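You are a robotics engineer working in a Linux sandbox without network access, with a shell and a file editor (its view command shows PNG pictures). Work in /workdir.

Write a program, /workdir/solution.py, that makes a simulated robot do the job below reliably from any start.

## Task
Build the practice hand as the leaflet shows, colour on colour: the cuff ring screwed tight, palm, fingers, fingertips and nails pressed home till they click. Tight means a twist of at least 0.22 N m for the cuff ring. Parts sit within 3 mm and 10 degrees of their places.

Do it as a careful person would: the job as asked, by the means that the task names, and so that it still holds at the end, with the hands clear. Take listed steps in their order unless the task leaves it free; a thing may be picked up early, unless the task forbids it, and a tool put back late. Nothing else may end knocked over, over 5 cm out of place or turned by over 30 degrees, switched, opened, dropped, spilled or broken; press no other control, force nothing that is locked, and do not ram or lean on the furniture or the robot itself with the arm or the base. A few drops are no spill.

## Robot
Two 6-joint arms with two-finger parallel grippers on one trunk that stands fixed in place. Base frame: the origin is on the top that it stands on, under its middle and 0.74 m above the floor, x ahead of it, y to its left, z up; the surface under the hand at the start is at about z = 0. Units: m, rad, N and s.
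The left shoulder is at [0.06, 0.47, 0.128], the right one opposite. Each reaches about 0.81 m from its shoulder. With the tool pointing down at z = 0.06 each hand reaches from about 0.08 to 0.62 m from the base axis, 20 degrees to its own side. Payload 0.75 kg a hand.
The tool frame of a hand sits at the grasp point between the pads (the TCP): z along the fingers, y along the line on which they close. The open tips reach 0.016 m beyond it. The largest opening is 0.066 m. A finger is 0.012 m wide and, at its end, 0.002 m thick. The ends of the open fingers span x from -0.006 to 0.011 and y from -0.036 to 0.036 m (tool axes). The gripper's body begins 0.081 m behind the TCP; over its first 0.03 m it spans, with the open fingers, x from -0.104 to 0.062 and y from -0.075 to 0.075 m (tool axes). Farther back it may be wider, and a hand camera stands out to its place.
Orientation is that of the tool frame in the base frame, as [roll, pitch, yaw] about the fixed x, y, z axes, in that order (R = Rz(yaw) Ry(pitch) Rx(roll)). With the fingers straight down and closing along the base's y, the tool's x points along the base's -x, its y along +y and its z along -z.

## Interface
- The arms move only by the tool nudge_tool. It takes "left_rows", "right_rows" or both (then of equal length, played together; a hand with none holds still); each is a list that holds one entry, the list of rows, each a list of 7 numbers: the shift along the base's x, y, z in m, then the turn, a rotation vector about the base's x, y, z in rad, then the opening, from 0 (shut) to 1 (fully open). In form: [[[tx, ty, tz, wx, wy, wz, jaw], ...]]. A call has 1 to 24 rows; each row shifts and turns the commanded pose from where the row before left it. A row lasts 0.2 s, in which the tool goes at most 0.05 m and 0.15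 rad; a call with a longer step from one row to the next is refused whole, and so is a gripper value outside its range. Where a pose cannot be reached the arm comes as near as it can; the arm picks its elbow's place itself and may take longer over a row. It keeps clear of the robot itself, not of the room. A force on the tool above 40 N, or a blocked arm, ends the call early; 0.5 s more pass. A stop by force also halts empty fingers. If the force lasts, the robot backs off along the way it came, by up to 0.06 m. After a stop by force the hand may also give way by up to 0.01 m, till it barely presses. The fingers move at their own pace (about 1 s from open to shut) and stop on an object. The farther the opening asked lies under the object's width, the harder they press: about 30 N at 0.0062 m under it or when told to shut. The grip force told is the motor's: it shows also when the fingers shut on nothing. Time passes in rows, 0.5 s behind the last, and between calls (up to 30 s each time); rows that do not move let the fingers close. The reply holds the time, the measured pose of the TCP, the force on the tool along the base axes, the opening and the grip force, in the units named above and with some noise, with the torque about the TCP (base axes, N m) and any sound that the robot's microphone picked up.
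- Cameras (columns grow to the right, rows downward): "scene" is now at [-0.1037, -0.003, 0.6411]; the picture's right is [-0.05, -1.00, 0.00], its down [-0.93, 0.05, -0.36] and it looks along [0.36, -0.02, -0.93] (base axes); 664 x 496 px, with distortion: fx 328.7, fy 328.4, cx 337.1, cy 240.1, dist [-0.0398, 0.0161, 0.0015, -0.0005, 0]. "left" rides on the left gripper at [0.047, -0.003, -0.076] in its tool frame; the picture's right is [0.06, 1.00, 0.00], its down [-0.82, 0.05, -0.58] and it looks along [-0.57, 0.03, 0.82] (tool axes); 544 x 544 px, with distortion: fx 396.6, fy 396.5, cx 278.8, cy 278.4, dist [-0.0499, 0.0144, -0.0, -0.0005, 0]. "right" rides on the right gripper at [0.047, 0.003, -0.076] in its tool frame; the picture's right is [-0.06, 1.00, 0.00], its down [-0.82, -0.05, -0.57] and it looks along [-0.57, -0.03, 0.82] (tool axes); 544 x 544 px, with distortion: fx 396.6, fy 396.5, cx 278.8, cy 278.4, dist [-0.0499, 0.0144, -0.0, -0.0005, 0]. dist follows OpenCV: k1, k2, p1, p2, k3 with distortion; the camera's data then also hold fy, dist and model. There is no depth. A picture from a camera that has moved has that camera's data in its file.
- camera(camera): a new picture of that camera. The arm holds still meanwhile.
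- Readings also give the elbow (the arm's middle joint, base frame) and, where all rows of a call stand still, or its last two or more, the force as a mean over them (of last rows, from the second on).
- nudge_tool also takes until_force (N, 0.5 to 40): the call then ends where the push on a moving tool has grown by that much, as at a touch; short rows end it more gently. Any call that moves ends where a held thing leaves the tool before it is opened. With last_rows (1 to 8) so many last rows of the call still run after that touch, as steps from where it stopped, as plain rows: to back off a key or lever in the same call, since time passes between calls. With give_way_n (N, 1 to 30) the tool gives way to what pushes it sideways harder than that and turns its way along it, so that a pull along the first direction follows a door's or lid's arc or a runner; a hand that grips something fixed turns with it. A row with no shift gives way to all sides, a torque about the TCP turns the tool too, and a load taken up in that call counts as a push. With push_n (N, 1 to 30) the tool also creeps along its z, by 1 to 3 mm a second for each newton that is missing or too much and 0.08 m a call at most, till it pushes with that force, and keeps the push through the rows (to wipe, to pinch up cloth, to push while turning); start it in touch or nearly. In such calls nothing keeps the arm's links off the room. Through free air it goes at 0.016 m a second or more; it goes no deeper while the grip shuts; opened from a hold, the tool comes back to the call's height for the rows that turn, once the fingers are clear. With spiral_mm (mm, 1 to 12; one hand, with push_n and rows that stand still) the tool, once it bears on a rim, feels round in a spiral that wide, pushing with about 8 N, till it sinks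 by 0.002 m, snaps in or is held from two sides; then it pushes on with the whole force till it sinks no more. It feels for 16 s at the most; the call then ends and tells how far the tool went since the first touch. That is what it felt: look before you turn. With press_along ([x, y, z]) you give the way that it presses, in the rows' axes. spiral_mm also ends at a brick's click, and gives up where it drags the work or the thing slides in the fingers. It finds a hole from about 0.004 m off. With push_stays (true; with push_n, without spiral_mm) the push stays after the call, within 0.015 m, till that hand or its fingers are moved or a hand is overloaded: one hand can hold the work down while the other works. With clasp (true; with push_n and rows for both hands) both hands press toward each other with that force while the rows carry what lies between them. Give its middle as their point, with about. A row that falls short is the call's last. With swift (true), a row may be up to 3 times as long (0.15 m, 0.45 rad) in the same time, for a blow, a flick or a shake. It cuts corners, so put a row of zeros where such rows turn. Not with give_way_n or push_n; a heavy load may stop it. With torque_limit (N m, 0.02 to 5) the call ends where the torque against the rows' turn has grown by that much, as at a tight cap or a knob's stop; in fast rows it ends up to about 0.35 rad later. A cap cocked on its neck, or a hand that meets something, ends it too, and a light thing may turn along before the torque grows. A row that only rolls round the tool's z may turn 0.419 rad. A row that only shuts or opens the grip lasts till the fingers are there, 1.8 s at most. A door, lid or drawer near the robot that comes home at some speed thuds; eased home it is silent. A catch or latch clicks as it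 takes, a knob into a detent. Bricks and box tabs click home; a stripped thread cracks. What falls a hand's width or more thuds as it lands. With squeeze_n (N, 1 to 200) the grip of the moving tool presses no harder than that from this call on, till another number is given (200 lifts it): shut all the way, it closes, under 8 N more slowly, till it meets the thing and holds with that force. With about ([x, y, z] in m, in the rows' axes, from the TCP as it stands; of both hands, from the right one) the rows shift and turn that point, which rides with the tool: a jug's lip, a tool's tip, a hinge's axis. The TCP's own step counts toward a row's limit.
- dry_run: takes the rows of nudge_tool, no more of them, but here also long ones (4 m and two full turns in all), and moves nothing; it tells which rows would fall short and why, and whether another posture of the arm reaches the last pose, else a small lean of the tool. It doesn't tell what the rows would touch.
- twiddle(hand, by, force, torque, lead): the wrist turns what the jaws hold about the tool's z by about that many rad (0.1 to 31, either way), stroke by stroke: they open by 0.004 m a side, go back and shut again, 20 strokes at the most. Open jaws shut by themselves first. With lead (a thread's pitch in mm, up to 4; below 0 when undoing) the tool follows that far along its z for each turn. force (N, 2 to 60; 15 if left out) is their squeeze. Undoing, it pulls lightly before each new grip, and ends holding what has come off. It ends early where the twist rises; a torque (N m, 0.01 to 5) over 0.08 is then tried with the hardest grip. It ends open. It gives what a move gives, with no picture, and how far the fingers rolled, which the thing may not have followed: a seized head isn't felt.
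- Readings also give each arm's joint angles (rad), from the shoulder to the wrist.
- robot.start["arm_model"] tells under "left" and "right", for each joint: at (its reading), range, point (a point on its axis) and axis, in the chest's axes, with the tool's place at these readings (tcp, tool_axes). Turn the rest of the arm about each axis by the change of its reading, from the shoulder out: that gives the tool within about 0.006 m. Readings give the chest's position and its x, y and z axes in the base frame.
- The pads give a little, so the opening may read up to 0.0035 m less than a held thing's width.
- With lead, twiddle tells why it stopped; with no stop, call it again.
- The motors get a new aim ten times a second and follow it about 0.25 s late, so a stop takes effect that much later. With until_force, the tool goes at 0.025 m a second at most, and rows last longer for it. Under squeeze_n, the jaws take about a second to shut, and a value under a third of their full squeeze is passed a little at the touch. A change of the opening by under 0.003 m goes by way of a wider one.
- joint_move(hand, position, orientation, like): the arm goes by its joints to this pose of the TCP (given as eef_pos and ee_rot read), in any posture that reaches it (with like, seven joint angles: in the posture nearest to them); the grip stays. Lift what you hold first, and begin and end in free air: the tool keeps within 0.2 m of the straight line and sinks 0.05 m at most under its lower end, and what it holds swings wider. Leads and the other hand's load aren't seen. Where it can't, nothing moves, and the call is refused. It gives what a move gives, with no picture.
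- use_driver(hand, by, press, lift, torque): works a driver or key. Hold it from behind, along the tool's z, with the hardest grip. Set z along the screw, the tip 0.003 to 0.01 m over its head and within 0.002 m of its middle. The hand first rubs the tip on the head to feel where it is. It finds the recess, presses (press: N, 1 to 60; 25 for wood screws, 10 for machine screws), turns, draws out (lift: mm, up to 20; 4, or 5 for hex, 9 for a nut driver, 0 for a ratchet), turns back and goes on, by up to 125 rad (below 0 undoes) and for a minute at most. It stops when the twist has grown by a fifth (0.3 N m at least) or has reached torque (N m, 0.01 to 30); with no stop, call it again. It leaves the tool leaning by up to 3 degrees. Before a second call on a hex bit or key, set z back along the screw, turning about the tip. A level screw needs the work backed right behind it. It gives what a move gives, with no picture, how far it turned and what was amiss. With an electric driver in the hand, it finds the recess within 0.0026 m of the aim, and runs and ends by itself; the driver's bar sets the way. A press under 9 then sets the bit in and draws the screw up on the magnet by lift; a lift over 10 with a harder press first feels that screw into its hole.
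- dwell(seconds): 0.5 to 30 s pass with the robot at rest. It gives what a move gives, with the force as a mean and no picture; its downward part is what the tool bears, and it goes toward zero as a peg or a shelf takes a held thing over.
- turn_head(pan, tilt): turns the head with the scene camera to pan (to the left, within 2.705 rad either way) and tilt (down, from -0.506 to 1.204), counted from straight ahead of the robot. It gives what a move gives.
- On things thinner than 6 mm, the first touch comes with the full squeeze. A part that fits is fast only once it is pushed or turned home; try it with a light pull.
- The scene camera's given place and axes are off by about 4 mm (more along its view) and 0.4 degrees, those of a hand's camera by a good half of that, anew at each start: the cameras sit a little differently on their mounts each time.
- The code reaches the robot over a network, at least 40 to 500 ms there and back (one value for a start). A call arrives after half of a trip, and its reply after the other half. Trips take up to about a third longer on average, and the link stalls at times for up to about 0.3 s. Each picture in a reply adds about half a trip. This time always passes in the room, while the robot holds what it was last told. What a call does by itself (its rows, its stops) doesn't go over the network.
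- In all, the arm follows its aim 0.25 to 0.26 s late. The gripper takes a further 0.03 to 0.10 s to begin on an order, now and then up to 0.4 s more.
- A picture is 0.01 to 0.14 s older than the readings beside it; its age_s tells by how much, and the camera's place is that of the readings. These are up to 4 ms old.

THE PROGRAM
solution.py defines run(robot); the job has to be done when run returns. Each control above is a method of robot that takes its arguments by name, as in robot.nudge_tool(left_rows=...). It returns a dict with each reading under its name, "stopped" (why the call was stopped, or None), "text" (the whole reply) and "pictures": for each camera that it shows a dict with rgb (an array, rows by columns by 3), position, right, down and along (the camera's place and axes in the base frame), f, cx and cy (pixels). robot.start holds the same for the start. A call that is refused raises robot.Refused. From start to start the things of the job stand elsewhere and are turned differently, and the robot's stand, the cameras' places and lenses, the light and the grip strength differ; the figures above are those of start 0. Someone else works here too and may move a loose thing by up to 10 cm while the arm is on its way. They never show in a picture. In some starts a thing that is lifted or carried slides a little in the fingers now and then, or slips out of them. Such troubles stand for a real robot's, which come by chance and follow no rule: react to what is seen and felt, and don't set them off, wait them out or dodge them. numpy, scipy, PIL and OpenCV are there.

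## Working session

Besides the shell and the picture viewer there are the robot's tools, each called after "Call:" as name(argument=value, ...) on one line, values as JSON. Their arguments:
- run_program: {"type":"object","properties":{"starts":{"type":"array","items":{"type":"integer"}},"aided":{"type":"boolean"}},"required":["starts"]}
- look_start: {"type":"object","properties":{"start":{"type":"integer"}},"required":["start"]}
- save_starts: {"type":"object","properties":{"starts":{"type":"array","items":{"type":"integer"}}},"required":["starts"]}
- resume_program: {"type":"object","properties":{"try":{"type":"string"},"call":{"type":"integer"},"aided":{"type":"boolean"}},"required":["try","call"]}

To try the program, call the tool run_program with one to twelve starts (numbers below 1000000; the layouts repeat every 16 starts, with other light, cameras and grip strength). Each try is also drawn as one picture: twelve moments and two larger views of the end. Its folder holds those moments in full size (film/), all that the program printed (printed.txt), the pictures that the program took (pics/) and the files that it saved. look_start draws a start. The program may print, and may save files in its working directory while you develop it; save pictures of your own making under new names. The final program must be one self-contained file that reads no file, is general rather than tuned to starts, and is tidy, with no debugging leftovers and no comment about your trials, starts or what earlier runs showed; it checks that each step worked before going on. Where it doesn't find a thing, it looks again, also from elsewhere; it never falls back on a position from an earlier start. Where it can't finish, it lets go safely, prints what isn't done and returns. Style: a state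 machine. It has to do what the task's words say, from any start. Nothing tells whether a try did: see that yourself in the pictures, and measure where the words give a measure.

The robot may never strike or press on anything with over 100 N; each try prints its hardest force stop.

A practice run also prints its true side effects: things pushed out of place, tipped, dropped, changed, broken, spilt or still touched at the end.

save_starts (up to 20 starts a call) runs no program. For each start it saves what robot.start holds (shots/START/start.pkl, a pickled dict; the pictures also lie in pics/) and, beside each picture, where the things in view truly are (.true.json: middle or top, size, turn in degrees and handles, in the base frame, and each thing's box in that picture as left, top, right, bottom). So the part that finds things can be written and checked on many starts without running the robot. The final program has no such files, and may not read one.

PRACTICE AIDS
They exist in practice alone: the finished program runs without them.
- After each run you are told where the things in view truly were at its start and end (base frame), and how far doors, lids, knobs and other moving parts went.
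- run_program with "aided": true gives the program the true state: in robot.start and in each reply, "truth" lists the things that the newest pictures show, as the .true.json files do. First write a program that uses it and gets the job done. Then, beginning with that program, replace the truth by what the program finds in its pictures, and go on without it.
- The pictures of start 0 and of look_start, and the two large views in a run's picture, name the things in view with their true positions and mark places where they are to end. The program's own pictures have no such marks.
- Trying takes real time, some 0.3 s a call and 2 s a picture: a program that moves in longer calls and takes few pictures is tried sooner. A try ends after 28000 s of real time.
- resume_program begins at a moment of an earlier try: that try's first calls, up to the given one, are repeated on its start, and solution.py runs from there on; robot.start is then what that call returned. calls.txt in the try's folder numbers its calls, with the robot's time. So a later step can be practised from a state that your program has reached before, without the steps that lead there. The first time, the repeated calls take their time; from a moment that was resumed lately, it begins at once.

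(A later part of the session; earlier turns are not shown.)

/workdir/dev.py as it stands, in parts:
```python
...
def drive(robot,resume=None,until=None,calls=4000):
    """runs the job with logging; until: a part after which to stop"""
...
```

```bash
cd /workdir
cut -c1-190 runs/029_start0/log.txt | grep -v "^  recognise" | sed -n '1,400p' | awk '/#.*CHOOSE/{p=1} p||/run missing|RESPIN|FAIL|#/'
```

```text
#0 READY finding the parts 
#4 SURVEY finding the parts 
  RESPIN 9 base [ 0.34 -0.36  0.72 -0.01 -0.16 84.79]
  look 46 l FAIL |red tip m0.00 n200 d[-0.0, -0.0, 0.0, -0.0, 0.0, 0.0]
  look 49 l FAIL |red tip m0.01 n223 d[0.0, 0.0, -0.0, -0.0, -0.0, -0.0]
  look 51 l FAIL |red tip m0.00 n231 d[-0.0, 0.0, 0.0, 0.0, 0.0, 0.0]
  look 54 l FAIL |red tip m0.00 n202 d[0.0, 0.0, 0.0, 0.0, 0.0, 0.0]
  look 82 l FAIL |red tip m0.01 n222 d[0.0, 0.0, -0.0, 0.0, -0.0, -0.0]
  look 85 l FAIL |red tip m0.00 n243 d[0.0, 0.0, -0.0, -0.0, -0.0, 0.0]
  look 88 l FAIL |red tip m0.00 n203 d[0.0, 0.0, -0.0, -0.0, -0.0, -0.0]
    run missing [] bad []
#95 CHOOSE finding the parts 
#95 TURN_BASE finding the parts 
  look 97 l ok |base m0.89 n458 d[-0.4, -0.3, -0.3, -0.1, -0.1, -0.8]
  look 99 l ok |base m0.89 n506 d[0.2, -0.4, -0.3, 0.0, -0.0, -0.1]
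    settle 105 [0.5, -0.7, 0.2]
    roll 107 True by 67 q6 33 Tz 0.77 F [-2.0, 0.0, 6.0] z 31.7
  look 112 l ok |base m0.89 n479 d[-0.6, -0.3, -0.5, 0.1, 0.1, -0.6]
    move_base left [ 2.72  0.54  0.11 -0.14  0.04  1.53] [('base', [0.158, -0.006, 0.019], 15.0, 0, [0.0, 0.038])]
#112 CHOOSE the base 
#112 APPROACH the wrist l 0.3 L12 b180
  look 114 l ok |wrist m0.89 n268 d[0.0, 0.3, -0.0, -0.0, 0.1, -0.1]
  look 114 l ok |wrist m0.89 n266 d[-0.0, 0.0, 0.0, -0.0, -0.0, 0.0]
#114 GRASP the wrist 
  look 116 l ok |wrist m0.90 n315 d[-0.2, 0.0, -0.0, 0.0, 0.0, 0.1]
    settle 119 [0.1, 0.5, 2.3]
  look 123 l ok |wrist m0.88 n302 d[-0.1, 0.0, -0.1, -0.0, 0.1, -0.1]
  look 123 l ok |wrist m0.89 n299 d[0.0, -0.0, -0.0, 0.0, -0.0, -0.0]
    lift True in hand [-0.1, 0.0, 1.3, -0.0, 0.3, 0.1] w32.3
#123 CARRY the wrist l 0.3 L12 b180
  look 125 l ok |wrist m0.84 n299 d[-0.0, -0.0, -0.1, 0.0, -0.0, 0.0]
  look 125 l ok |wrist m0.85 n302 d[-0.0, -0.0, -0.0, 0.0, -0.0, 0.0] |base m0.93 n225 d[-0.0, -0.0, -0.0, 0.0, -0.0, 0.1]
#125 PUT the wrist 
  look 127 l ok |wrist m0.80 n301 d[0.0, 0.0, 0.0, 0.0, 0.0, 0.0]
  look 127 l ok |wrist m0.79 n301 d[-0.0, 0.0, -0.0, 0.0, 0.0, 0.0] |base m0.86 n233 d[-0.0, -0.0, -0.0, 0.0, -0.0, 0.0]
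    settle 130 [0.3, -0.1, -1.0]
    lower 133 off [0.4, -0.1, 0.4, -0.1, -0.1, -0.1] F [-1.0, 2.0, 5.0] w32.3
    press 134 off [0.4, -0.3, 0.4, -0.3, 0.0, 0.0] F [1.0, -2.0, 12.0] w32.3
#134 LET_GO the wrist 
  look 139 l ok |wrist m0.82 n304 d[0.1, -0.2, -0.0, 0.0, 0.1, -0.1]
    let_go TRUE wrist [0.0, 0.0, -0.0, 0.0] tilt 0
the wrist is in place
#139 CHOOSE the wrist 
#139 APPROACH the ring l 3.7 L0 b130
  look 141 l ok |ring m0.79 n311 d[0.4, -0.4, 1.0, 0.0, 0.0, 0.3]
  look 141 l ok |ring m0.80 n309 d[-0.0, 0.0, -0.1, 0.0, 0.0, 0.1]
#141 GRASP the ring 
  look 143 l ok |ring m0.69 n366 d[-0.2, 0.0, 0.0, 0.0, 0.0, -0.0]
    settle 148 [-0.3, 1.1, -0.8]
  look 152 l ok |ring m0.60 n420 d[0.2, -0.2, 0.2, -0.0, 0.1, -0.2]
  look 152 l ok |ring m0.59 n424 d[0.0, -0.0, 0.0, -0.0, -0.0, -0.0]
    lift True in hand [1.2, 0.0, -1.0, -0.1, 0.3, 0.1] w57.0
#152 CARRY the ring l 3.7 L0 b130
  look 156 l ok |ring m0.67 n417 d[-0.0, 0.0, 0.0, -0.1, 0.0, -0.1]
  look 156 l ok |ring m0.67 n418 d[-0.0, 0.0, 0.0, -0.0, 0.0, -0.1] |base m0.88 n135 d[-0.0, -0.0, -0.1, 0.0, 0.0, -0.1]
#156 PUT the ring 
  look 158 l ok |ring m0.69 n421 d[0.0, 0.0, -0.0, 0.0, 0.0, -0.0]
  look 158 l ok |ring m0.69 n421 d[0.0, 0.0, -0.0, 0.0, 0.0, 0.0] |base m0.84 n149 d[-0.0, -0.0, -0.0, 0.0, 0.0, -0.1]
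    settle 160 [0.0, 0.2, 0.7]
    lower 170 off [-0.8, 0.2, 4.7, 0.1, 0.1, 0.0] F [-0.0, 0.0, 9.0] w57.0
    press 171 off [-0.7, 0.1, 4.6, -0.2, 0.1, -0.0] F [-2.0, 0.0, 11.0] w57.0
#171 LET_GO the ring 
  look 176 l ok |ring m0.64 n255 d[-0.1, 0.9, 0.1, 0.6, -0.3, 0.1]
    let_go TRUE ring [0.0, 0.0, 4.0, 9.0] tilt 0
the ring is in place
#176 CHOOSE the ring 
#176 SCREW the ring 
  look 178 l ok |base m0.94 n233 d[-0.1, 0.6, -0.1, 0.1, 0.0, -0.1]
  look 180 l ok |base m0.93 n241 d[-0.0, -0.1, -0.2, 0.0, 0.0, 0.1]
    settle 183 [0.4, -0.4, 1.6]
    roll 186 True by 46 q6 -119 Tz 0.09 F [-2.0, 5.0, 6.0] z 39.2
    roll 187 True by 46 q6 -74 Tz 0.13 F [-1.0, 0.0, 5.0] z 38.8
    roll 188 True by 46 q6 -28 Tz 0.12 F [-1.0, -2.0, 6.0] z 38.5
    roll 189 True by 46 q6 18 Tz 0.16 F [1.0, -3.0, 9.0] z 38.2
    roll 190 True by 46 q6 64 Tz 0.14 F [0.0, -5.0, 8.0] z 37.9
    roll 191 True by 46 q6 110 Tz 0.17 F [0.0, -2.0, 6.0] z 37.7
    roll 192 True by 46 q6 155 Tz 0.13 F [-0.0, -4.0, 6.0] z 37.4
    roll 193 True by 12 q6 167 Tz 0.09 F [-1.0, -4.0, 6.0] z 37.3
    screw 333 False [('ring', [0.158, -0.006, 0.029], 52.0, 0, [0.021, 0.036]), ('base', [0.158, -0.006, 0.019], 15.0, 0, [0.0, 0.038])]
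#197 CHOOSE the ring 
#197 SCREW the ring 
  look 201 l ok |base m0.94 n240 d[-0.2, 0.4, -0.0, 0.1, 0.0, 0.0]
  look 203 l ok |base m0.93 n241 d[0.1, 0.1, -0.0, 0.0, -0.0, -0.1]
    settle 207 [0.4, -0.3, 1.4]
    roll 210 True by 46 q6 -120 Tz 0.09 F [-0.0, 4.0, 4.0] z 39.2
    roll 211 True by 46 q6 -74 Tz 0.09 F [1.0, 0.0, 6.0] z 39.1
    roll 212 True by 46 q6 -28 Tz 0.10 F [1.0, -1.0, 6.0] z 38.8
    roll 213 True by 46 q6 18 Tz 0.17 F [0.0, -2.0, 7.0] z 38.2
    roll 214 True by 46 q6 63 Tz 0.11 F [1.0, -2.0, 7.0] z 38.0
    roll 215 True by 46 q6 109 Tz 0.13 F [1.0, -4.0, 7.0] z 37.7
    roll 216 True by 46 q6 155 Tz 0.14 F [2.0, -3.0, 4.0] z 37.6
    roll 217 True by 12 q6 167 Tz 0.14 F [1.0, -3.0, 6.0] z 37.4
    screw 332 False [('ring', [0.158, -0.006, 0.027], 80.0, 0, [0.019, 0.034]), ('base', [0.158, -0.006, 0.019], 15.0, 0, [0.0, 0.038])]
#221 CHOOSE the ring 
#221 SCREW the ring 
  look 225 l ok |base m0.94 n240 d[0.1, 0.3, -0.1, 0.0, -0.0, 0.0]
  look 227 l ok |base m0.95 n237 d[-0.3, 0.2, 0.0, 0.0, 0.0, -0.1]
    settle 233 [0.8, 0.1, -0.1]
    roll 236 True by 46 q6 -120 Tz 0.12 F [1.0, -4.0, 1.0] z 38.2
   [237 nudge_tool] stopped in row 7 (left hand): the torque grew by the amount asked; RESET
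    roll 237 False by 46 q6 -99 Tz -0.46 F [1.0, -3.0, 0.0] z 38.1
    roll 240 True by 2 q6 -99 Tz 0.46 F [-2.0, 8.0, 1.0] z 38.1
    roll 241 True by 2 q6 -96 Tz 0.41 F [-2.0, 10.0, -0.0] z 37.8
    roll 242 True by 2 q6 -94 Tz 0.65 F [-2.0, 6.0, -1.0] z 37.9
    roll 243 True by 2 q6 -91 Tz 0.64 F [-3.0, 6.0, -1.0] z 37.9
    screw 74 True [('ring', [0.159, -0.006, 0.026], 7.0, 0, [0.019, 0.034]), ('base', [0.159, -0.006, 0.019], 10.0, 0, [0.0, 0.038])]
  look 248 l ok |ring m0.63 n216 d[1.3, -0.2, 1.0, 0.0, -0.5, -1.2] |wrist m0.75 n235 d[1.3, -0.2, 0.1, -0.1, 0.0, -4.5]
#248 CHOOSE the ring 
#248 APPROACH the palm r 4.8 L12 b0 ->(0.07,-0.18)
  look 254 r ok |palm m0.80 n408 d[1.6, 0.3, -1.3, -0.2, -0.1, 0.0]
  look 254 r ok |palm m0.81 n399 d[-0.0, -0.0, -0.1, -0.0, 0.0, 0.0]
#254 GRASP the palm 
  look 256 r ok |palm m0.80 n502 d[-0.2, -0.5, -0.6, -0.1, 0.1, -0.0]
    settle 259 [-0.2, -0.6, -0.8]
  look 263 r ok |palm m0.78 n569 d[0.1, -0.7, -0.3, -0.3, 0.0, 0.3]
  look 263 r ok |palm m0.79 n567 d[0.0, -0.0, -0.0, 0.0, 0.0, 0.0]
    lift True in hand [0.5, 0.5, -1.1, -0.1, -0.2, -0.1] w23.0
#263 CARRY the palm r 4.8 L12 b0 ->(0.07,-0.18)
#264 PUT the palm 
  look 265 r ok |palm m0.78 n564 d[0.0, 0.0, -0.0, 0.0, -0.0, 0.0]
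    lower 268 off [3.6, 1.4, -0.4, 0.2, -0.9, 0.2] F [-0.0, -6.0, 20.0] w23.0
#268 LET_GO the palm 
  look 273 r ok |palm m0.81 n461 d[0.3, -1.1, -0.7, 0.0, -0.1, -0.1]
    let_go TRUE palm [-128.0, -148.0, -62.0, 80.0] tilt 0
#273 CHOOSE the palm 
#273 APPROACH the palm r 0.0 L0 b0
  look 275 r ok |palm m0.80 n412 d[1.0, -0.0, 0.2, 0.1, -0.1, -0.1]
  look 275 r ok |palm m0.80 n412 d[0.0, 0.0, -0.0, 0.0, -0.0, -0.0]
#275 GRASP the palm 
  look 277 r ok |palm m0.81 n526 d[0.3, 0.0, 0.3, -0.0, -0.0, -0.0]
    settle 280 [-0.0, 0.6, -0.5]
  look 284 r ok |palm m0.77 n582 d[1.1, 0.0, 0.5, 0.1, -1.2, 0.0]
  look 284 r ok |palm m0.77 n582 d[-0.0, -0.0, 0.0, 0.0, -0.0, 0.0]
    lift True in hand [-0.1, -1.4, -1.5, 1.5, -0.1, -0.0] w23.1
#284 CARRY the palm r 0.0 L0 b0
  look 286 r ok |palm m0.85 n574 d[0.1, -0.0, 0.0, -0.0, -0.1, 0.0]
  look 286 r FAIL |palm m0.84 n572 d[0.0, 0.0, -0.0, 0.0, -0.0, -0.0] |wrist m0.00 n0 d[0.0, 0.0, -0.0, -0.0, 0.0, 0.0]
  look 286 r ok |palm m0.85 n566 d[0.0, -0.0, 0.0, -0.0, -0.0, 0.0] |base m0.99 n129 d[-0.1, 0.0, -0.0, -0.0, -0.0, 0.2]
#286 PUT the palm 
  look 288 r ok |palm m0.84 n570 d[0.0, 0.0, -0.0, 0.0, -0.0, 0.0]
  look 288 r FAIL |palm m0.85 n576 d[0.0, 0.0, 0.0, -0.0, 0.0, 0.0] |wrist m0.00 n0 d[0.0, 0.0, 0.0, 0.0, 0.0, 0.0]
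  look 288 r ok |palm m0.86 n564 d[-0.0, 0.0, -0.0, -0.0, 0.0, 0.0] |base m0.98 n137 d[0.0, 0.0, -0.0, -0.0, -0.0, 0.1]
    settle 294 [-1.4, -0.1, -2.1]
    lower 295 off [-0.4, 1.6, 12.9, 0.6, -0.0, -0.2] F [0.0, 4.0, 8.0] w23.1
    draw_out 296 off [-0.0, 1.4, 20.2, 0.5, -0.1, -0.4] F [-1.0, -3.0, -4.0] w23.1
  look 298 r ok |palm m0.85 n570 d[-0.0, 0.0, 0.0, -0.0, 0.0, 0.0]
  look 298 r FAIL |palm m0.84 n573 d[0.0, -0.0, -0.0, -0.0, 0.0, 0.0] |wrist m0.00 n0 d[0.0, -0.0, -0.0, -0.0, -0.0, 0.0]
  look 298 r ok |palm m0.84 n567 d[0.0, -0.0, 0.0, -0.0, -0.0, 0.0] |base m0.98 n134 d[-0.0, 0.0, -0.0, -0.0, -0.0, 0.0]
    settle 300 [-0.1, -0.1, -2.0]
   [303 nudge_tool] heard: snap
    lower 303 off [-1.8, 0.2, 1.2, -0.1, 0.2, 0.2] F [0.0, 3.0, 10.0] w23.1
    press 303 off [-1.8, 0.2, 1.2, -0.1, 0.2, 0.2] F [0.0, 3.0, 10.0] w23.1
#303 LET_GO the palm 
  look 308 r ok |palm m0.81 n492 d[-0.8, 0.3, 1.0, 0.1, -0.1, 0.3]
    let_go TRUE palm [-2.0, 1.0, -0.0, 1.0] tilt 0
the palm is in place
```

```bash
cd /workdir; cut -c1-170 runs/029_start13/log.txt | grep -v "^  recognise" | awk '/#.*CHOOSE/{p=1} (p&&!/ ok \|/)||/run missing|RESPIN|FAIL|#/' | head -150
```

```text
#0 READY finding the parts 
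#4 SURVEY finding the parts 
  RESPIN 9 base [  0.19  -0.08   0.02  -0.03   0.22 178.12]
    run missing [] bad []
#79 CHOOSE finding the parts 
#79 TURN_BASE finding the parts 
    settle 89 [0.8, -0.3, 9.0]
   [91 nudge_tool] stopped in row 24 (left hand): the held thing left the tool; RESET
the base: the left arm was stopped: stopped in row 24 (left hand): the held thing left the tool; the commanded pose is now the measured one
#91 RECOVER the base 
#94 SURVEY the base 
  look 101 l FAIL |base m0.08 n387 d[-0.0, 0.0, -0.0, 0.0, -0.0, -0.0]
    run missing [] bad []
#103 CHOOSE the base 
#103 TURN_BASE the base 
    settle 113 [0.0, -0.7, 9.2]
   [116 nudge_tool] stopped in row 1 (left hand): the held thing left the tool; RESET
the base: the left arm was stopped: stopped in row 1 (left hand): the held thing left the tool; the commanded pose is now the measured one
#116 RECOVER the base 
#119 SURVEY the base 
    run missing [] bad [('base', [-0.1, 4.5, 0.0], 19, 0), ('palm', [4.4, 5.5, -0.6], 1, 0)]
#123 CHOOSE the base 
#123 TURN_BASE the base 
    settle 130 [-0.4, 0.0, -0.5]
    roll 133 True by 150 q6 73 Tz 0.83 F [2.0, -2.0, 7.0] z 30.2
    move_base left [14.85 19.17  0.1  -0.08 -0.14 31.55] [('base', [0.207, -0.005, 0.019], -15.0, 0, [0.0, 0.038])]
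#148 CHOOSE the base 
#148 TURN_BASE the base 
    settle 156 [-0.3, -0.2, -0.1]
    roll 158 True by -35 q6 -16 Tz -0.85 F [-1.0, 2.0, 4.0] z 30.5
    move_base left [ 3.06 12.94  0.22  0.17 -0.11  0.82] [('base', [0.22, 0.004, 0.019], 16.0, 0, [0.0, 0.038])]
#173 CHOOSE the base 
#173 APPROACH the wrist l 4.5 L12 b180 ->(0.10,-0.10)
#179 GRASP the wrist 
    settle 184 [-0.5, 0.0, 0.4]
    lift True in hand [0.4, -2.5, 0.9, 0.2, -0.1, 0.4] w33.9
#188 CARRY the wrist l 4.5 L12 b180 ->(0.10,-0.10)
#190 PUT the wrist 
    lower 195 off [-2.2, 0.2, 0.1, -0.0, 0.6, 0.0] F [-0.0, -1.0, 9.0] w33.9
#195 LET_GO the wrist 
    let_go TRUE wrist [-153.0, -74.0, -26.0, 73.0] tilt 0
#200 CHOOSE the wrist 
#200 APPROACH the wrist l 0.3 L12 b180
#202 GRASP the wrist 
    settle 209 [-0.6, 1.2, -2.8]
    lift True in hand [-3.6, -2.5, -2.7, -0.1, -0.6, -0.6] w34.7
#213 CARRY the wrist l 0.3 L12 b180
#215 PUT the wrist 
    settle 223 [-0.1, -0.1, 2.6]
    lower 228 off [-0.9, -0.3, 0.5, -0.2, -0.0, 0.2] F [-2.0, 4.0, 1.0] w34.7
    press 229 off [-0.9, -0.2, 0.3, -0.0, -0.0, 0.2] F [-4.0, 7.0, 5.0] w34.7
#229 LET_GO the wrist 
    let_go TRUE wrist [0.0, 0.0, -0.0, 0.0] tilt 0
the wrist is in place
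#234 CHOOSE the wrist 
#234 APPROACH the ring l 8.6 L30 b220
  look 236 l FAIL |ring m0.17 n298 d[-0.0, -0.0, -0.0, 0.0, -0.0, 0.0]
  look 236 l FAIL |ring m0.19 n293 d[-0.0, -0.0, -0.0, 0.0, -0.0, 0.0]
the ring: the ring is not where it was
#236 RECOVER the ring 
#239 SURVEY the ring 
    run missing [] bad []
#247 CHOOSE the ring 
#247 APPROACH the ring r 3.4 L0 b130
#249 GRASP the ring 
    settle 255 [0.6, -0.4, -0.5]
    lift True in hand [-0.0, -0.0, -0.2, -0.1, -0.0, -0.5] w57.0
#259 CARRY the ring r 3.4 L0 b130
#261 PUT the ring 
    settle 269 [-0.0, 0.3, -2.7]
    lower 276 off [0.4, 0.3, 4.7, 0.0, -0.1, 0.1] F [-0.0, 1.0, 12.0] w57.0
    press 277 off [0.4, 0.3, 4.7, 0.1, -0.1, 0.0] F [0.0, 1.0, 14.0] w57.0
#277 LET_GO the ring 
    let_go TRUE ring [0.0, 0.0, 4.0, 103.0] tilt 0
the ring is in place
#282 CHOOSE the ring 
#282 SCREW the ring 
    settle 293 [0.4, 0.6, 1.0]
    roll 296 True by 46 q6 -121 Tz 0.11 F [-1.0, -6.0, 4.0] z 39.3
    roll 297 True by 46 q6 -75 Tz 0.11 F [-1.0, -6.0, 4.0] z 39.0
    roll 298 True by 46 q6 -29 Tz 0.14 F [-1.0, -5.0, 2.0] z 38.5
    roll 299 True by 46 q6 16 Tz 0.12 F [-1.0, -6.0, 2.0] z 38.2
    roll 300 True by 46 q6 62 Tz 0.09 F [-0.0, -5.0, 2.0] z 37.8
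    roll 301 True by 46 q6 108 Tz 0.07 F [-0.0, -1.0, 2.0] z 37.5
    roll 302 True by 46 q6 154 Tz 0.14 F [1.0, -2.0, 1.0] z 37.1
    roll 303 True by 12 q6 166 Tz 0.13 F [1.0, -1.0, 3.0] z 37.1
    screw 332 False [('ring', [0.22, 0.004, 0.029], 145.0, 0, [0.021, 0.036]), ('base', [0.22, 0.004, 0.019], 16.0, 0, [0.0, 0.038])]
#307 CHOOSE the ring 
#307 SCREW the ring 
    settle 318 [-0.4, 0.1, -0.0]
    roll 321 True by 46 q6 -121 Tz 0.07 F [-1.0, -5.0, 4.0] z 39.1
    roll 322 True by 46 q6 -75 Tz 0.09 F [-2.0, -7.0, 2.0] z 38.3
    roll 323 True by 46 q6 -29 Tz 0.08 F [-1.0, -2.0, 3.0] z 38.1
    roll 324 True by 46 q6 16 Tz 0.11 F [0.0, -1.0, 2.0] z 37.8
    roll 325 True by 46 q6 62 Tz 0.05 F [0.0, -5.0, 0.0] z 37.3
    roll 326 True by 46 q6 108 Tz 0.13 F [0.0, -0.0, 4.0] z 37.0
    roll 327 True by 46 q6 154 Tz 0.09 F [3.0, 2.0, 5.0] z 36.7
    roll 328 True by 12 q6 166 Tz 0.15 F [1.0, 3.0, 7.0] z 36.5
    screw 333 False [('ring', [0.22, 0.004, 0.027], 172.0, 0, [0.019, 0.034]), ('base', [0.22, 0.004, 0.019], 16.0, 0, [0.0, 0.038])]
#332 CHOOSE the ring 
#332 SCREW the ring 
    settle 342 [-0.3, 0.5, 0.8]
    roll 345 True by 46 q6 -121 Tz 0.14 F [-2.0, -5.0, 4.0] z 39.1
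   [346 nudge_tool] stopped in row 6 (right hand): the torque grew by the amount asked; RESET
    roll 346 False by 46 q6 -104 Tz -0.40 F [0.0, 1.0, 0.0] z 38.9
    roll 349 True by 2 q6 -104 Tz 0.41 F [-2.0, -4.0, 0.0] z 38.8
    roll 350 True by 2 q6 -101 Tz 0.50 F [-1.0, -5.0, -0.0] z 38.9
    roll 351 True by 2 q6 -99 Tz 0.41 F [0.0, -1.0, 0.0] z 38.7
    roll 352 True by 2 q6 -96 Tz 0.45 F [0.0, -1.0, 4.0] z 39.0
    roll 353 True by 2 q6 -94 Tz 0.63 F [-0.0, -2.0, -0.0] z 38.9
    roll 354 True by 2 q6 -91 Tz 0.58 F [1.0, -1.0, 1.0] z 38.9
    screw 75 True [('ring', [0.219, 0.004, 0.026], 105.0, 0, [0.019, 0.034]), ('base', [0.219, 0.004, 0.019], 14.0, 0, [0.0, 0.038])]
#359 CHOOSE the ring 
#359 APPROACH the palm r 0.0 L0 b0
#361 GRASP the palm 
    settle 368 [-1.5, 2.3, 8.6]
    lift True in hand [1.8, 3.7, 7.8, -2.4, -0.1, 1.3] w21.3
#372 CARRY the palm r 0.0 L0 b0
  look 377 r FAIL |palm m0.76 n569 d[-0.0, -0.0, -0.0, 0.0, 0.0, 0.0] |wrist m0.02 n12 d[0.0, -0.0, -0.0, -0.0, 0.0, 0.0]
#377 PUT the palm 
  look 379 r FAIL |palm m0.76 n574 d[0.0, 0.0, -0.0, 0.0, 0.0, 0.0] |wrist m0.01 n1 d[0.0, 0.0, -0.0, -0.0, -0.0, -0.0]
    settle 385 [0.3, -0.5, -2.6]
    lower 386 off [-0.3, 0.6, 12.0, 0.5, -0.4, 0.2] F [3.0, 8.0, 7.0] w21.3
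    draw_out 387 off [-1.3, -0.5, 19.4, 0.4, -0.3, 0.2] F [-0.0, -5.0, -3.0] w21.3
  look 389 r FAIL |palm m0.75 n559 d[0.0, -0.0, 0.0, 0.0, 0.0, 0.0] |wrist m0.00 n0 d[0.0, -0.0, 0.0, 0.0, 0.0, -0.0]
    settle 395 [0.7, 0.1, -0.6]
   [397 nudge_tool] heard: snap
    lower 397 off [-1.5, -0.7, 0.4, -0.1, 0.2, 0.1] F [4.0, 9.0, 5.0] w21.0
    press 397 off [-1.5, -0.7, 0.4, -0.1, 0.2, 0.1] F [4.0, 9.0, 5.0] w21.0
#397 LET_GO the palm 
    let_go TRUE palm [-2.0, 1.0, -0.0, 0.0] tilt 0
the palm is in place
```

```bash
cd /workdir; ls; wc -l src/*; cat dev.py
```

```text
__pycache__
an.py
ba.pkl
dev.py
dim.json
dim0.py
leaflets.pkl
lib0.py
lv.py
mont.py
old
pics
rec.py
runs
shots
solution.py
src
start0
t.py
t2.py
tp.py
ts.py
v
    95 src/a_geo.py
   247 src/b_shape.py
   296 src/c_see.py
   280 src/d_arm.py
   219 src/e_world.py
   219 src/f_space.py
   299 src/g_plan.py
   236 src/h_find.py
    84 src/i_move.py
   240 src/j_survey.py
   332 src/k_work.py
   188 src/l_job.py
  2735 total
"""loads the src pieces into one namespace, with development helpers"""
import glob,pickle,json,os,sys,time
def _load():
    g=globals()
    if not os.path.exists('/workdir/src/a_size.py'): g['DIM']=json.load(open('/workdir/dim.json'))
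    for f in sorted(glob.glob('/workdir/src/[a-z]_*.py')): exec(compile(open(f).read(),f,'exec'),g)
_load()
np.set_printoptions(precision=2,suppress=True,linewidth=220)
from PIL import Image
U=np.array([1e3]*3+[57.3]*3)
def overlay(view,bodies,r=None,centre=None,size=400,label='',flip=True):
    d=Drawing(view,bodies); e=d.edges(2.5)
    im=np.clip(view.rgb,0,255).astype(np.uint8)
    if centre is None: centre=view.size/2
    if r is None: r=view.size.max()/2
    s=size/(2*r); M=np.array([[s,0,size/2-s*centre[0]],[0,s,size/2-s*centre[1]]])
    if flip: M=np.array([[-s,0,size/2+s*centre[0]],[0,-s,size/2+s*centre[1]]])
    im=cv2.warpAffine(im,M,(size,size),flags=cv2.INTER_CUBIC)
    if e is not None and len(e['uv']):
        off,sc=find_edges(view,e,2)
        for uv,o,c in zip(e['uv']@M[:,:2].T+M[:,2],off,sc):
            cv2.circle(im,tuple(int(x) for x in np.round(uv*4)),3,(0,255,0) if c>.15 and abs(o)<1 else (255,0,255),-1,cv2.LINE_AA,2)
    cv2.putText(im,label,(2,12),0,0.42,(255,255,0),1,cv2.LINE_AA)
    return im
def grid(ims,out='/workdir/v/m.png',cols=5):
    ims=list(ims); cols=min(cols,len(ims)); ims+= [np.zeros_like(ims[0])]*(-len(ims)%cols)
    Image.fromarray(np.vstack([np.hstack(ims[i:i+cols]) for i in range(0,len(ims),cols)])).save(out)
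def myname(n):
    for k in ('base','wrist','ring','palm'):
        if k in n: return k
    if 'board' in n or n=='leaflet': return n
    return n.split('-')[0].split()[0]+(' nail' if 'nail' in n else ' tip' if 'tip' in n else ' finger')
def true_pose(t):
    s=shape_of(myname(t['name'])); R=rot_z(t['yaw']*DEG); m=s.middle.copy(); m[2]=0
    return pose(np.r_[t['centre'][:2],t['foot_top_z'][0]+(0.006 if 'nail tip' in t['name'] else 0)]-R@m,R)
def layout(start):
    T={}
    for f in glob.glob(f'/workdir/shots/{start%16}/pics/*.true.json'):
        d=json.load(open(f)); T.update({myname(x['name']):x for x in (d if isinstance(d,list) else d['things'])})
    return T
class Tap:
    """stands in for the robot: counts calls, keeps truth and prints unusual text"""
    def __init__(s,robot): s.r=robot; s.start=robot.start; s.Refused=robot.Refused; s.n=0; s.pics=0; s.truth={}; s.note(robot.start); s.clock=0
    def note(s,r): s.truth.update({myname(t['name']):t for t in r.get('truth',[])}); s.clock=r.get('clock',getattr(s,'clock',0))
    def __getattr__(s,k):
        def f(**kw):
            if s.n>s.__dict__.get('limit',1e9): raise Stop()
            r=getattr(s.r,k)(**kw); s.n+=1; s.pics+=k=='camera'; s.note(r)
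            extra=[l for l in r['text'].split('\n') if l and not l.startswith(('clock','left_','right_','chest','head pan','left joints allow','right joints allow','picture','The picture'))]
            if k not in('camera',) and extra: print('   [%d %s]'%(s.n,k),*dict.fromkeys(x.replace('; the commanded pose is now the measured one','; RESET') for x in extra))
            return r
        return f
class Fixed:
    def __init__(s): s.T=np.eye(4)
def shot(s): return pickle.load(open(f'/workdir/shots/{s}/start.pkl','rb'))
def scene_view(pic): return View(pic,Fixed(),camera_pose(pic))
class Dummy:
    def __init__(s,start): s.start=start
def keep(view):
    """a view, frozen, small enough to store"""
    import copy
    v=copy.copy(view); v.masks={}; v.carrier=Fixed(); v.carrier.T=view.carrier.T.copy(); v.rgb=np.clip(view.rgb*200,0,65535).astype(np.uint16); return v
def thaw(v):
    v.rgb=v.rgb.astype(np.float32)/200 if v.rgb.dtype==np.uint16 else v.rgb; return v
def lying_pose(t,roll=0.):
    n=myname(t['name']); s=shape_of(n); R=rot_z(t['yaw']*DEG)@rot_x(t['tilt']*DEG)@rot_z(roll*(n!='palm'))
    return pose(np.array(t['centre'])-R@s.middle,R)
def quiet(): sys.stdout=open('log.txt','w',buffering=1)
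Fixed.chain=lambda s:[s]
Fixed.place=property(lambda s:s.T)
def errors(w,truth):
    out=[]
    for n,t in w.things.items():
        if n in truth and n!='leaflet':
            x=truth[n]; e=(t.middle-x['centre'])*1e3; dy=wrap(heading(t.place[:3,0])-x['yaw']*DEG)/DEG*(n!='ring')
            if x['tilt']>30: dy=0
            out.append((n,e.round(1).tolist(),round(float(dy)),round(tilt_of(t.place)/DEG-x['tilt'])))
    return out
def spy():
    """logs looks and keeps small overlays"""
    look=World.look
    def wrapped(w,view,subjects=()):
        t0=time.time(); arm=view.carrier; before=arm.T; rel=[inv(arm.T)@s.place for s in subjects]
        ok=look(w,view,subjects)
        if subjects:
            print('  look %d %s %s'%(w.robot.n,arm.side[0],'ok' if ok else 'FAIL'),*['|%s m%.2f n%d d%s'%(s.name,s.match,s.seen,np.round(gap(s.place,arm.T@x)*U,1).tolist()) for s,x in zip(subjects,rel)])
            s=subjects[-1]; d=norm(s.middle-view.T[:3,3]); r=float(np.clip(396*.75*norm(s.shape.high-s.shape.low)/d,110,280))
            m=[(b,b.mute,b.match,b.seen) for b in list(w.things.values())]
            for b in subjects: b.mute=False
            im=overlay(view,w.in_sight(view)+[arm.jaws],r=r,centre=view.project(s.middle)[0],size=380,label='%d %s %s'%(w.robot.n,s.name,'' if ok else 'FAIL'))
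            Image.fromarray(im).save('o_%04d.jpg'%w.robot.n,quality=88)
        return ok
    World.look=wrapped
    g=globals(); rec=g['recognise']; rs=g['respin']
    def recognise(w,view,around,blob,names):
        t0=time.time(); x=rec(w,view,around,blob,names); print('  recognise',w.robot.n,blob.point,'%.3f'%blob.size,x and (x.name,round(float(x.score),2),round(tilt_of(x.T)/DEG)),'%.1fs'%(time.time()-t0)); return x
    def respin(w,view,thing):
        x=rs(w,view,thing)
        if x is not None: print('  RESPIN',w.robot.n,thing.name,gap(x,thing.place)*U)
        return x
    g['recognise']=recognise; g['respin']=respin
def dump(w,name):
    r=w.robot; hold=[w,w.head]+w.arms
    for x in hold: x.robot=None
    pickle.dump((w,r.n,r.truth),open(name,'wb'))
    for x in hold: x.robot=r
def sheet(run,first=0,count=24,cols=6,size=300,pick=None):
    F=sorted(glob.glob(f'/workdir/runs/{run}*/o_*.jpg')); F=[f for f in F if (int(f[-8:-4]) in pick if pick else int(f[-8:-4])>=first)][:count]
    grid([np.array(Image.open(f).resize((size,size),Image.LANCZOS)) for f in F],cols=cols)
def trace():
    """logs the states and the details of inserting"""
    g=globals()
    for st in State:
        n=st.name.lower()
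        if hasattr(Job,n):
            def wrap_(fn,n):
                def f(job):
                    h=job.handling; t0=time.time()
                    print('#%d %s %s %s'%(job.world.robot.n,n.upper(),job.task,desc(h.move) if h and n in('approach','carry') else ''))
                    if n in('choose',): checkpoint(job)
                    return fn(job)
                return f
            setattr(Job,n,wrap_(getattr(Job,n),n))
    def after(cls,n,text):
        fn=getattr(cls,n)
        def f(s,*a,**k):
            r=fn(s,*a,**k); t=text(s,r,*a)
            if t: print('   ',n,t)
            return r
        setattr(cls,n,f)
    def off(h): return '%d off %s F %s w%.1f'%(h.world.robot.n,np.round(gap(inv(h.goal)@h.thing.place,np.eye(4))*U,1).tolist(),h.arm.force.round().tolist(),h.arm.width*1e3)
    for n in ('lower','press','draw_out'): after(Handling,n,lambda h,r,*a:off(h))
    after(Handling,'lift',lambda h,r:'%s in hand %s w%.1f'%(r,np.round(gap(h.thing.T,inv(h.move.hold.pose))*U,1).tolist(),h.arm.width*1e3))
    after(Arm,'settle',lambda a,r,T,p,*_:'%d %s'%(a.robot.n,np.round((carry(a.T,p)-carry(T,p))*1e3,1).tolist()))
    after(Arm,'roll',lambda a,r,x,*_:'%d %s by %.0f q6 %.0f Tz %.2f F %s z %.1f'%(a.robot.n,r,x/DEG,a.q[5]/DEG,a.torque[2],a.force.round().tolist(),a.T[2,3]*1e3))
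    after(Turning,'screw',lambda s,r,*a:'%.0f %s %s'%(r[0]/DEG,r[1],truth_of(s.world,'ring','base')))
    after(Turning,'move_base',lambda s,r,goal:'left %s %s'%(gap(goal,s.world['base'].place)*U,truth_of(s.world,'base')))
    after(Handling,'let_go',lambda h,r:true_off(h.world,h.thing.name))
    after(Survey,'run',lambda s,r,*a:'missing %s bad %s'%(s.missing(),[e for e in errors(s.world,s.world.robot.truth) if norm(e[1])>7 or abs(e[2])>8 or abs(e[3])>8]))
def truth_of(w,*names): return [(n,t['centre'],t['yaw'],t['tilt'],t['foot_top_z']) for n in names for t in [w.robot.truth.get(n)] if t]
def true_off(w,n):
    T=w.robot.truth
    if n not in T or 'base' not in T: return 'no truth'
    return 'TRUE %s %s tilt %s'%(n,np.round(gap(inv(true_pose(T['base'])@goal_of(n))@true_pose(T[n]),np.eye(4))*U)[[0,1,2,5]].tolist(),T[n]['tilt'])
def desc(m):
    R=m.hold.pose[:3,:3]; return '%s %.1f L%d b%d%s'%(m.arm.side[0],m.cost,round(np.arccos(np.clip(-R[2,2],-1,1))/DEG)*(1 if R[2,0]<1e-6 else -1),round(heading(-R[:,1])/DEG+90)%360,'' if m.final else ' ->(%.2f,%.2f)'%tuple(m.goal[:2,3]))
def checkpoint(job):
    w=job.world; r=w.robot; hold=[w,w.head]+w.arms
    for x in hold: x.robot=None
    try: pickle.dump((job,r.n,r.truth),open('cp_%04d.pkl'%r.n,'wb'))
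    finally:
        for x in hold: x.robot=r
def restore(robot,run,n):
    job,n,truth=pickle.load(open(glob.glob(f'/workdir/runs/{run}*/cp_{n:04d}.pkl')[0],'rb')); w=job.world; r=Tap(robot); r.n=n; r.truth=truth
    for x in [w,w.head]+w.arms: x.robot=r
    w.dress(); return job
class Stop(Exception): pass
def drive(robot,resume=None,until=None,calls=4000):
    """runs the job with logging; until: a part after which to stop"""
    import traceback
    quiet(); spy(); trace(); t0=time.time(); msg=''
    job=restore(robot,*resume) if resume else Job(Tap(robot)); r=job.world.robot; r.limit=r.n+calls
    Job.choose0=Job.choose
    Job.choose=lambda s:(_ for _ in ()).throw(Stop()) if until and all(s.is_seated(n) for n in until) else Job.choose0(s)
    if resume: Job.ready=lambda s: State.CHOOSE
    try: job.run()
    except Stop: msg='stopped'
    except Exception as e: traceback.print_exc(file=sys.stdout); msg=repr(e)
    sys.stdout=sys.__stdout__
    print(msg,'seated',sum(job.is_seated(n) for n in PARTS),'tight',job.tight,dict(job.setbacks),r.n,'calls',round(time.time()-t0),'s')
```

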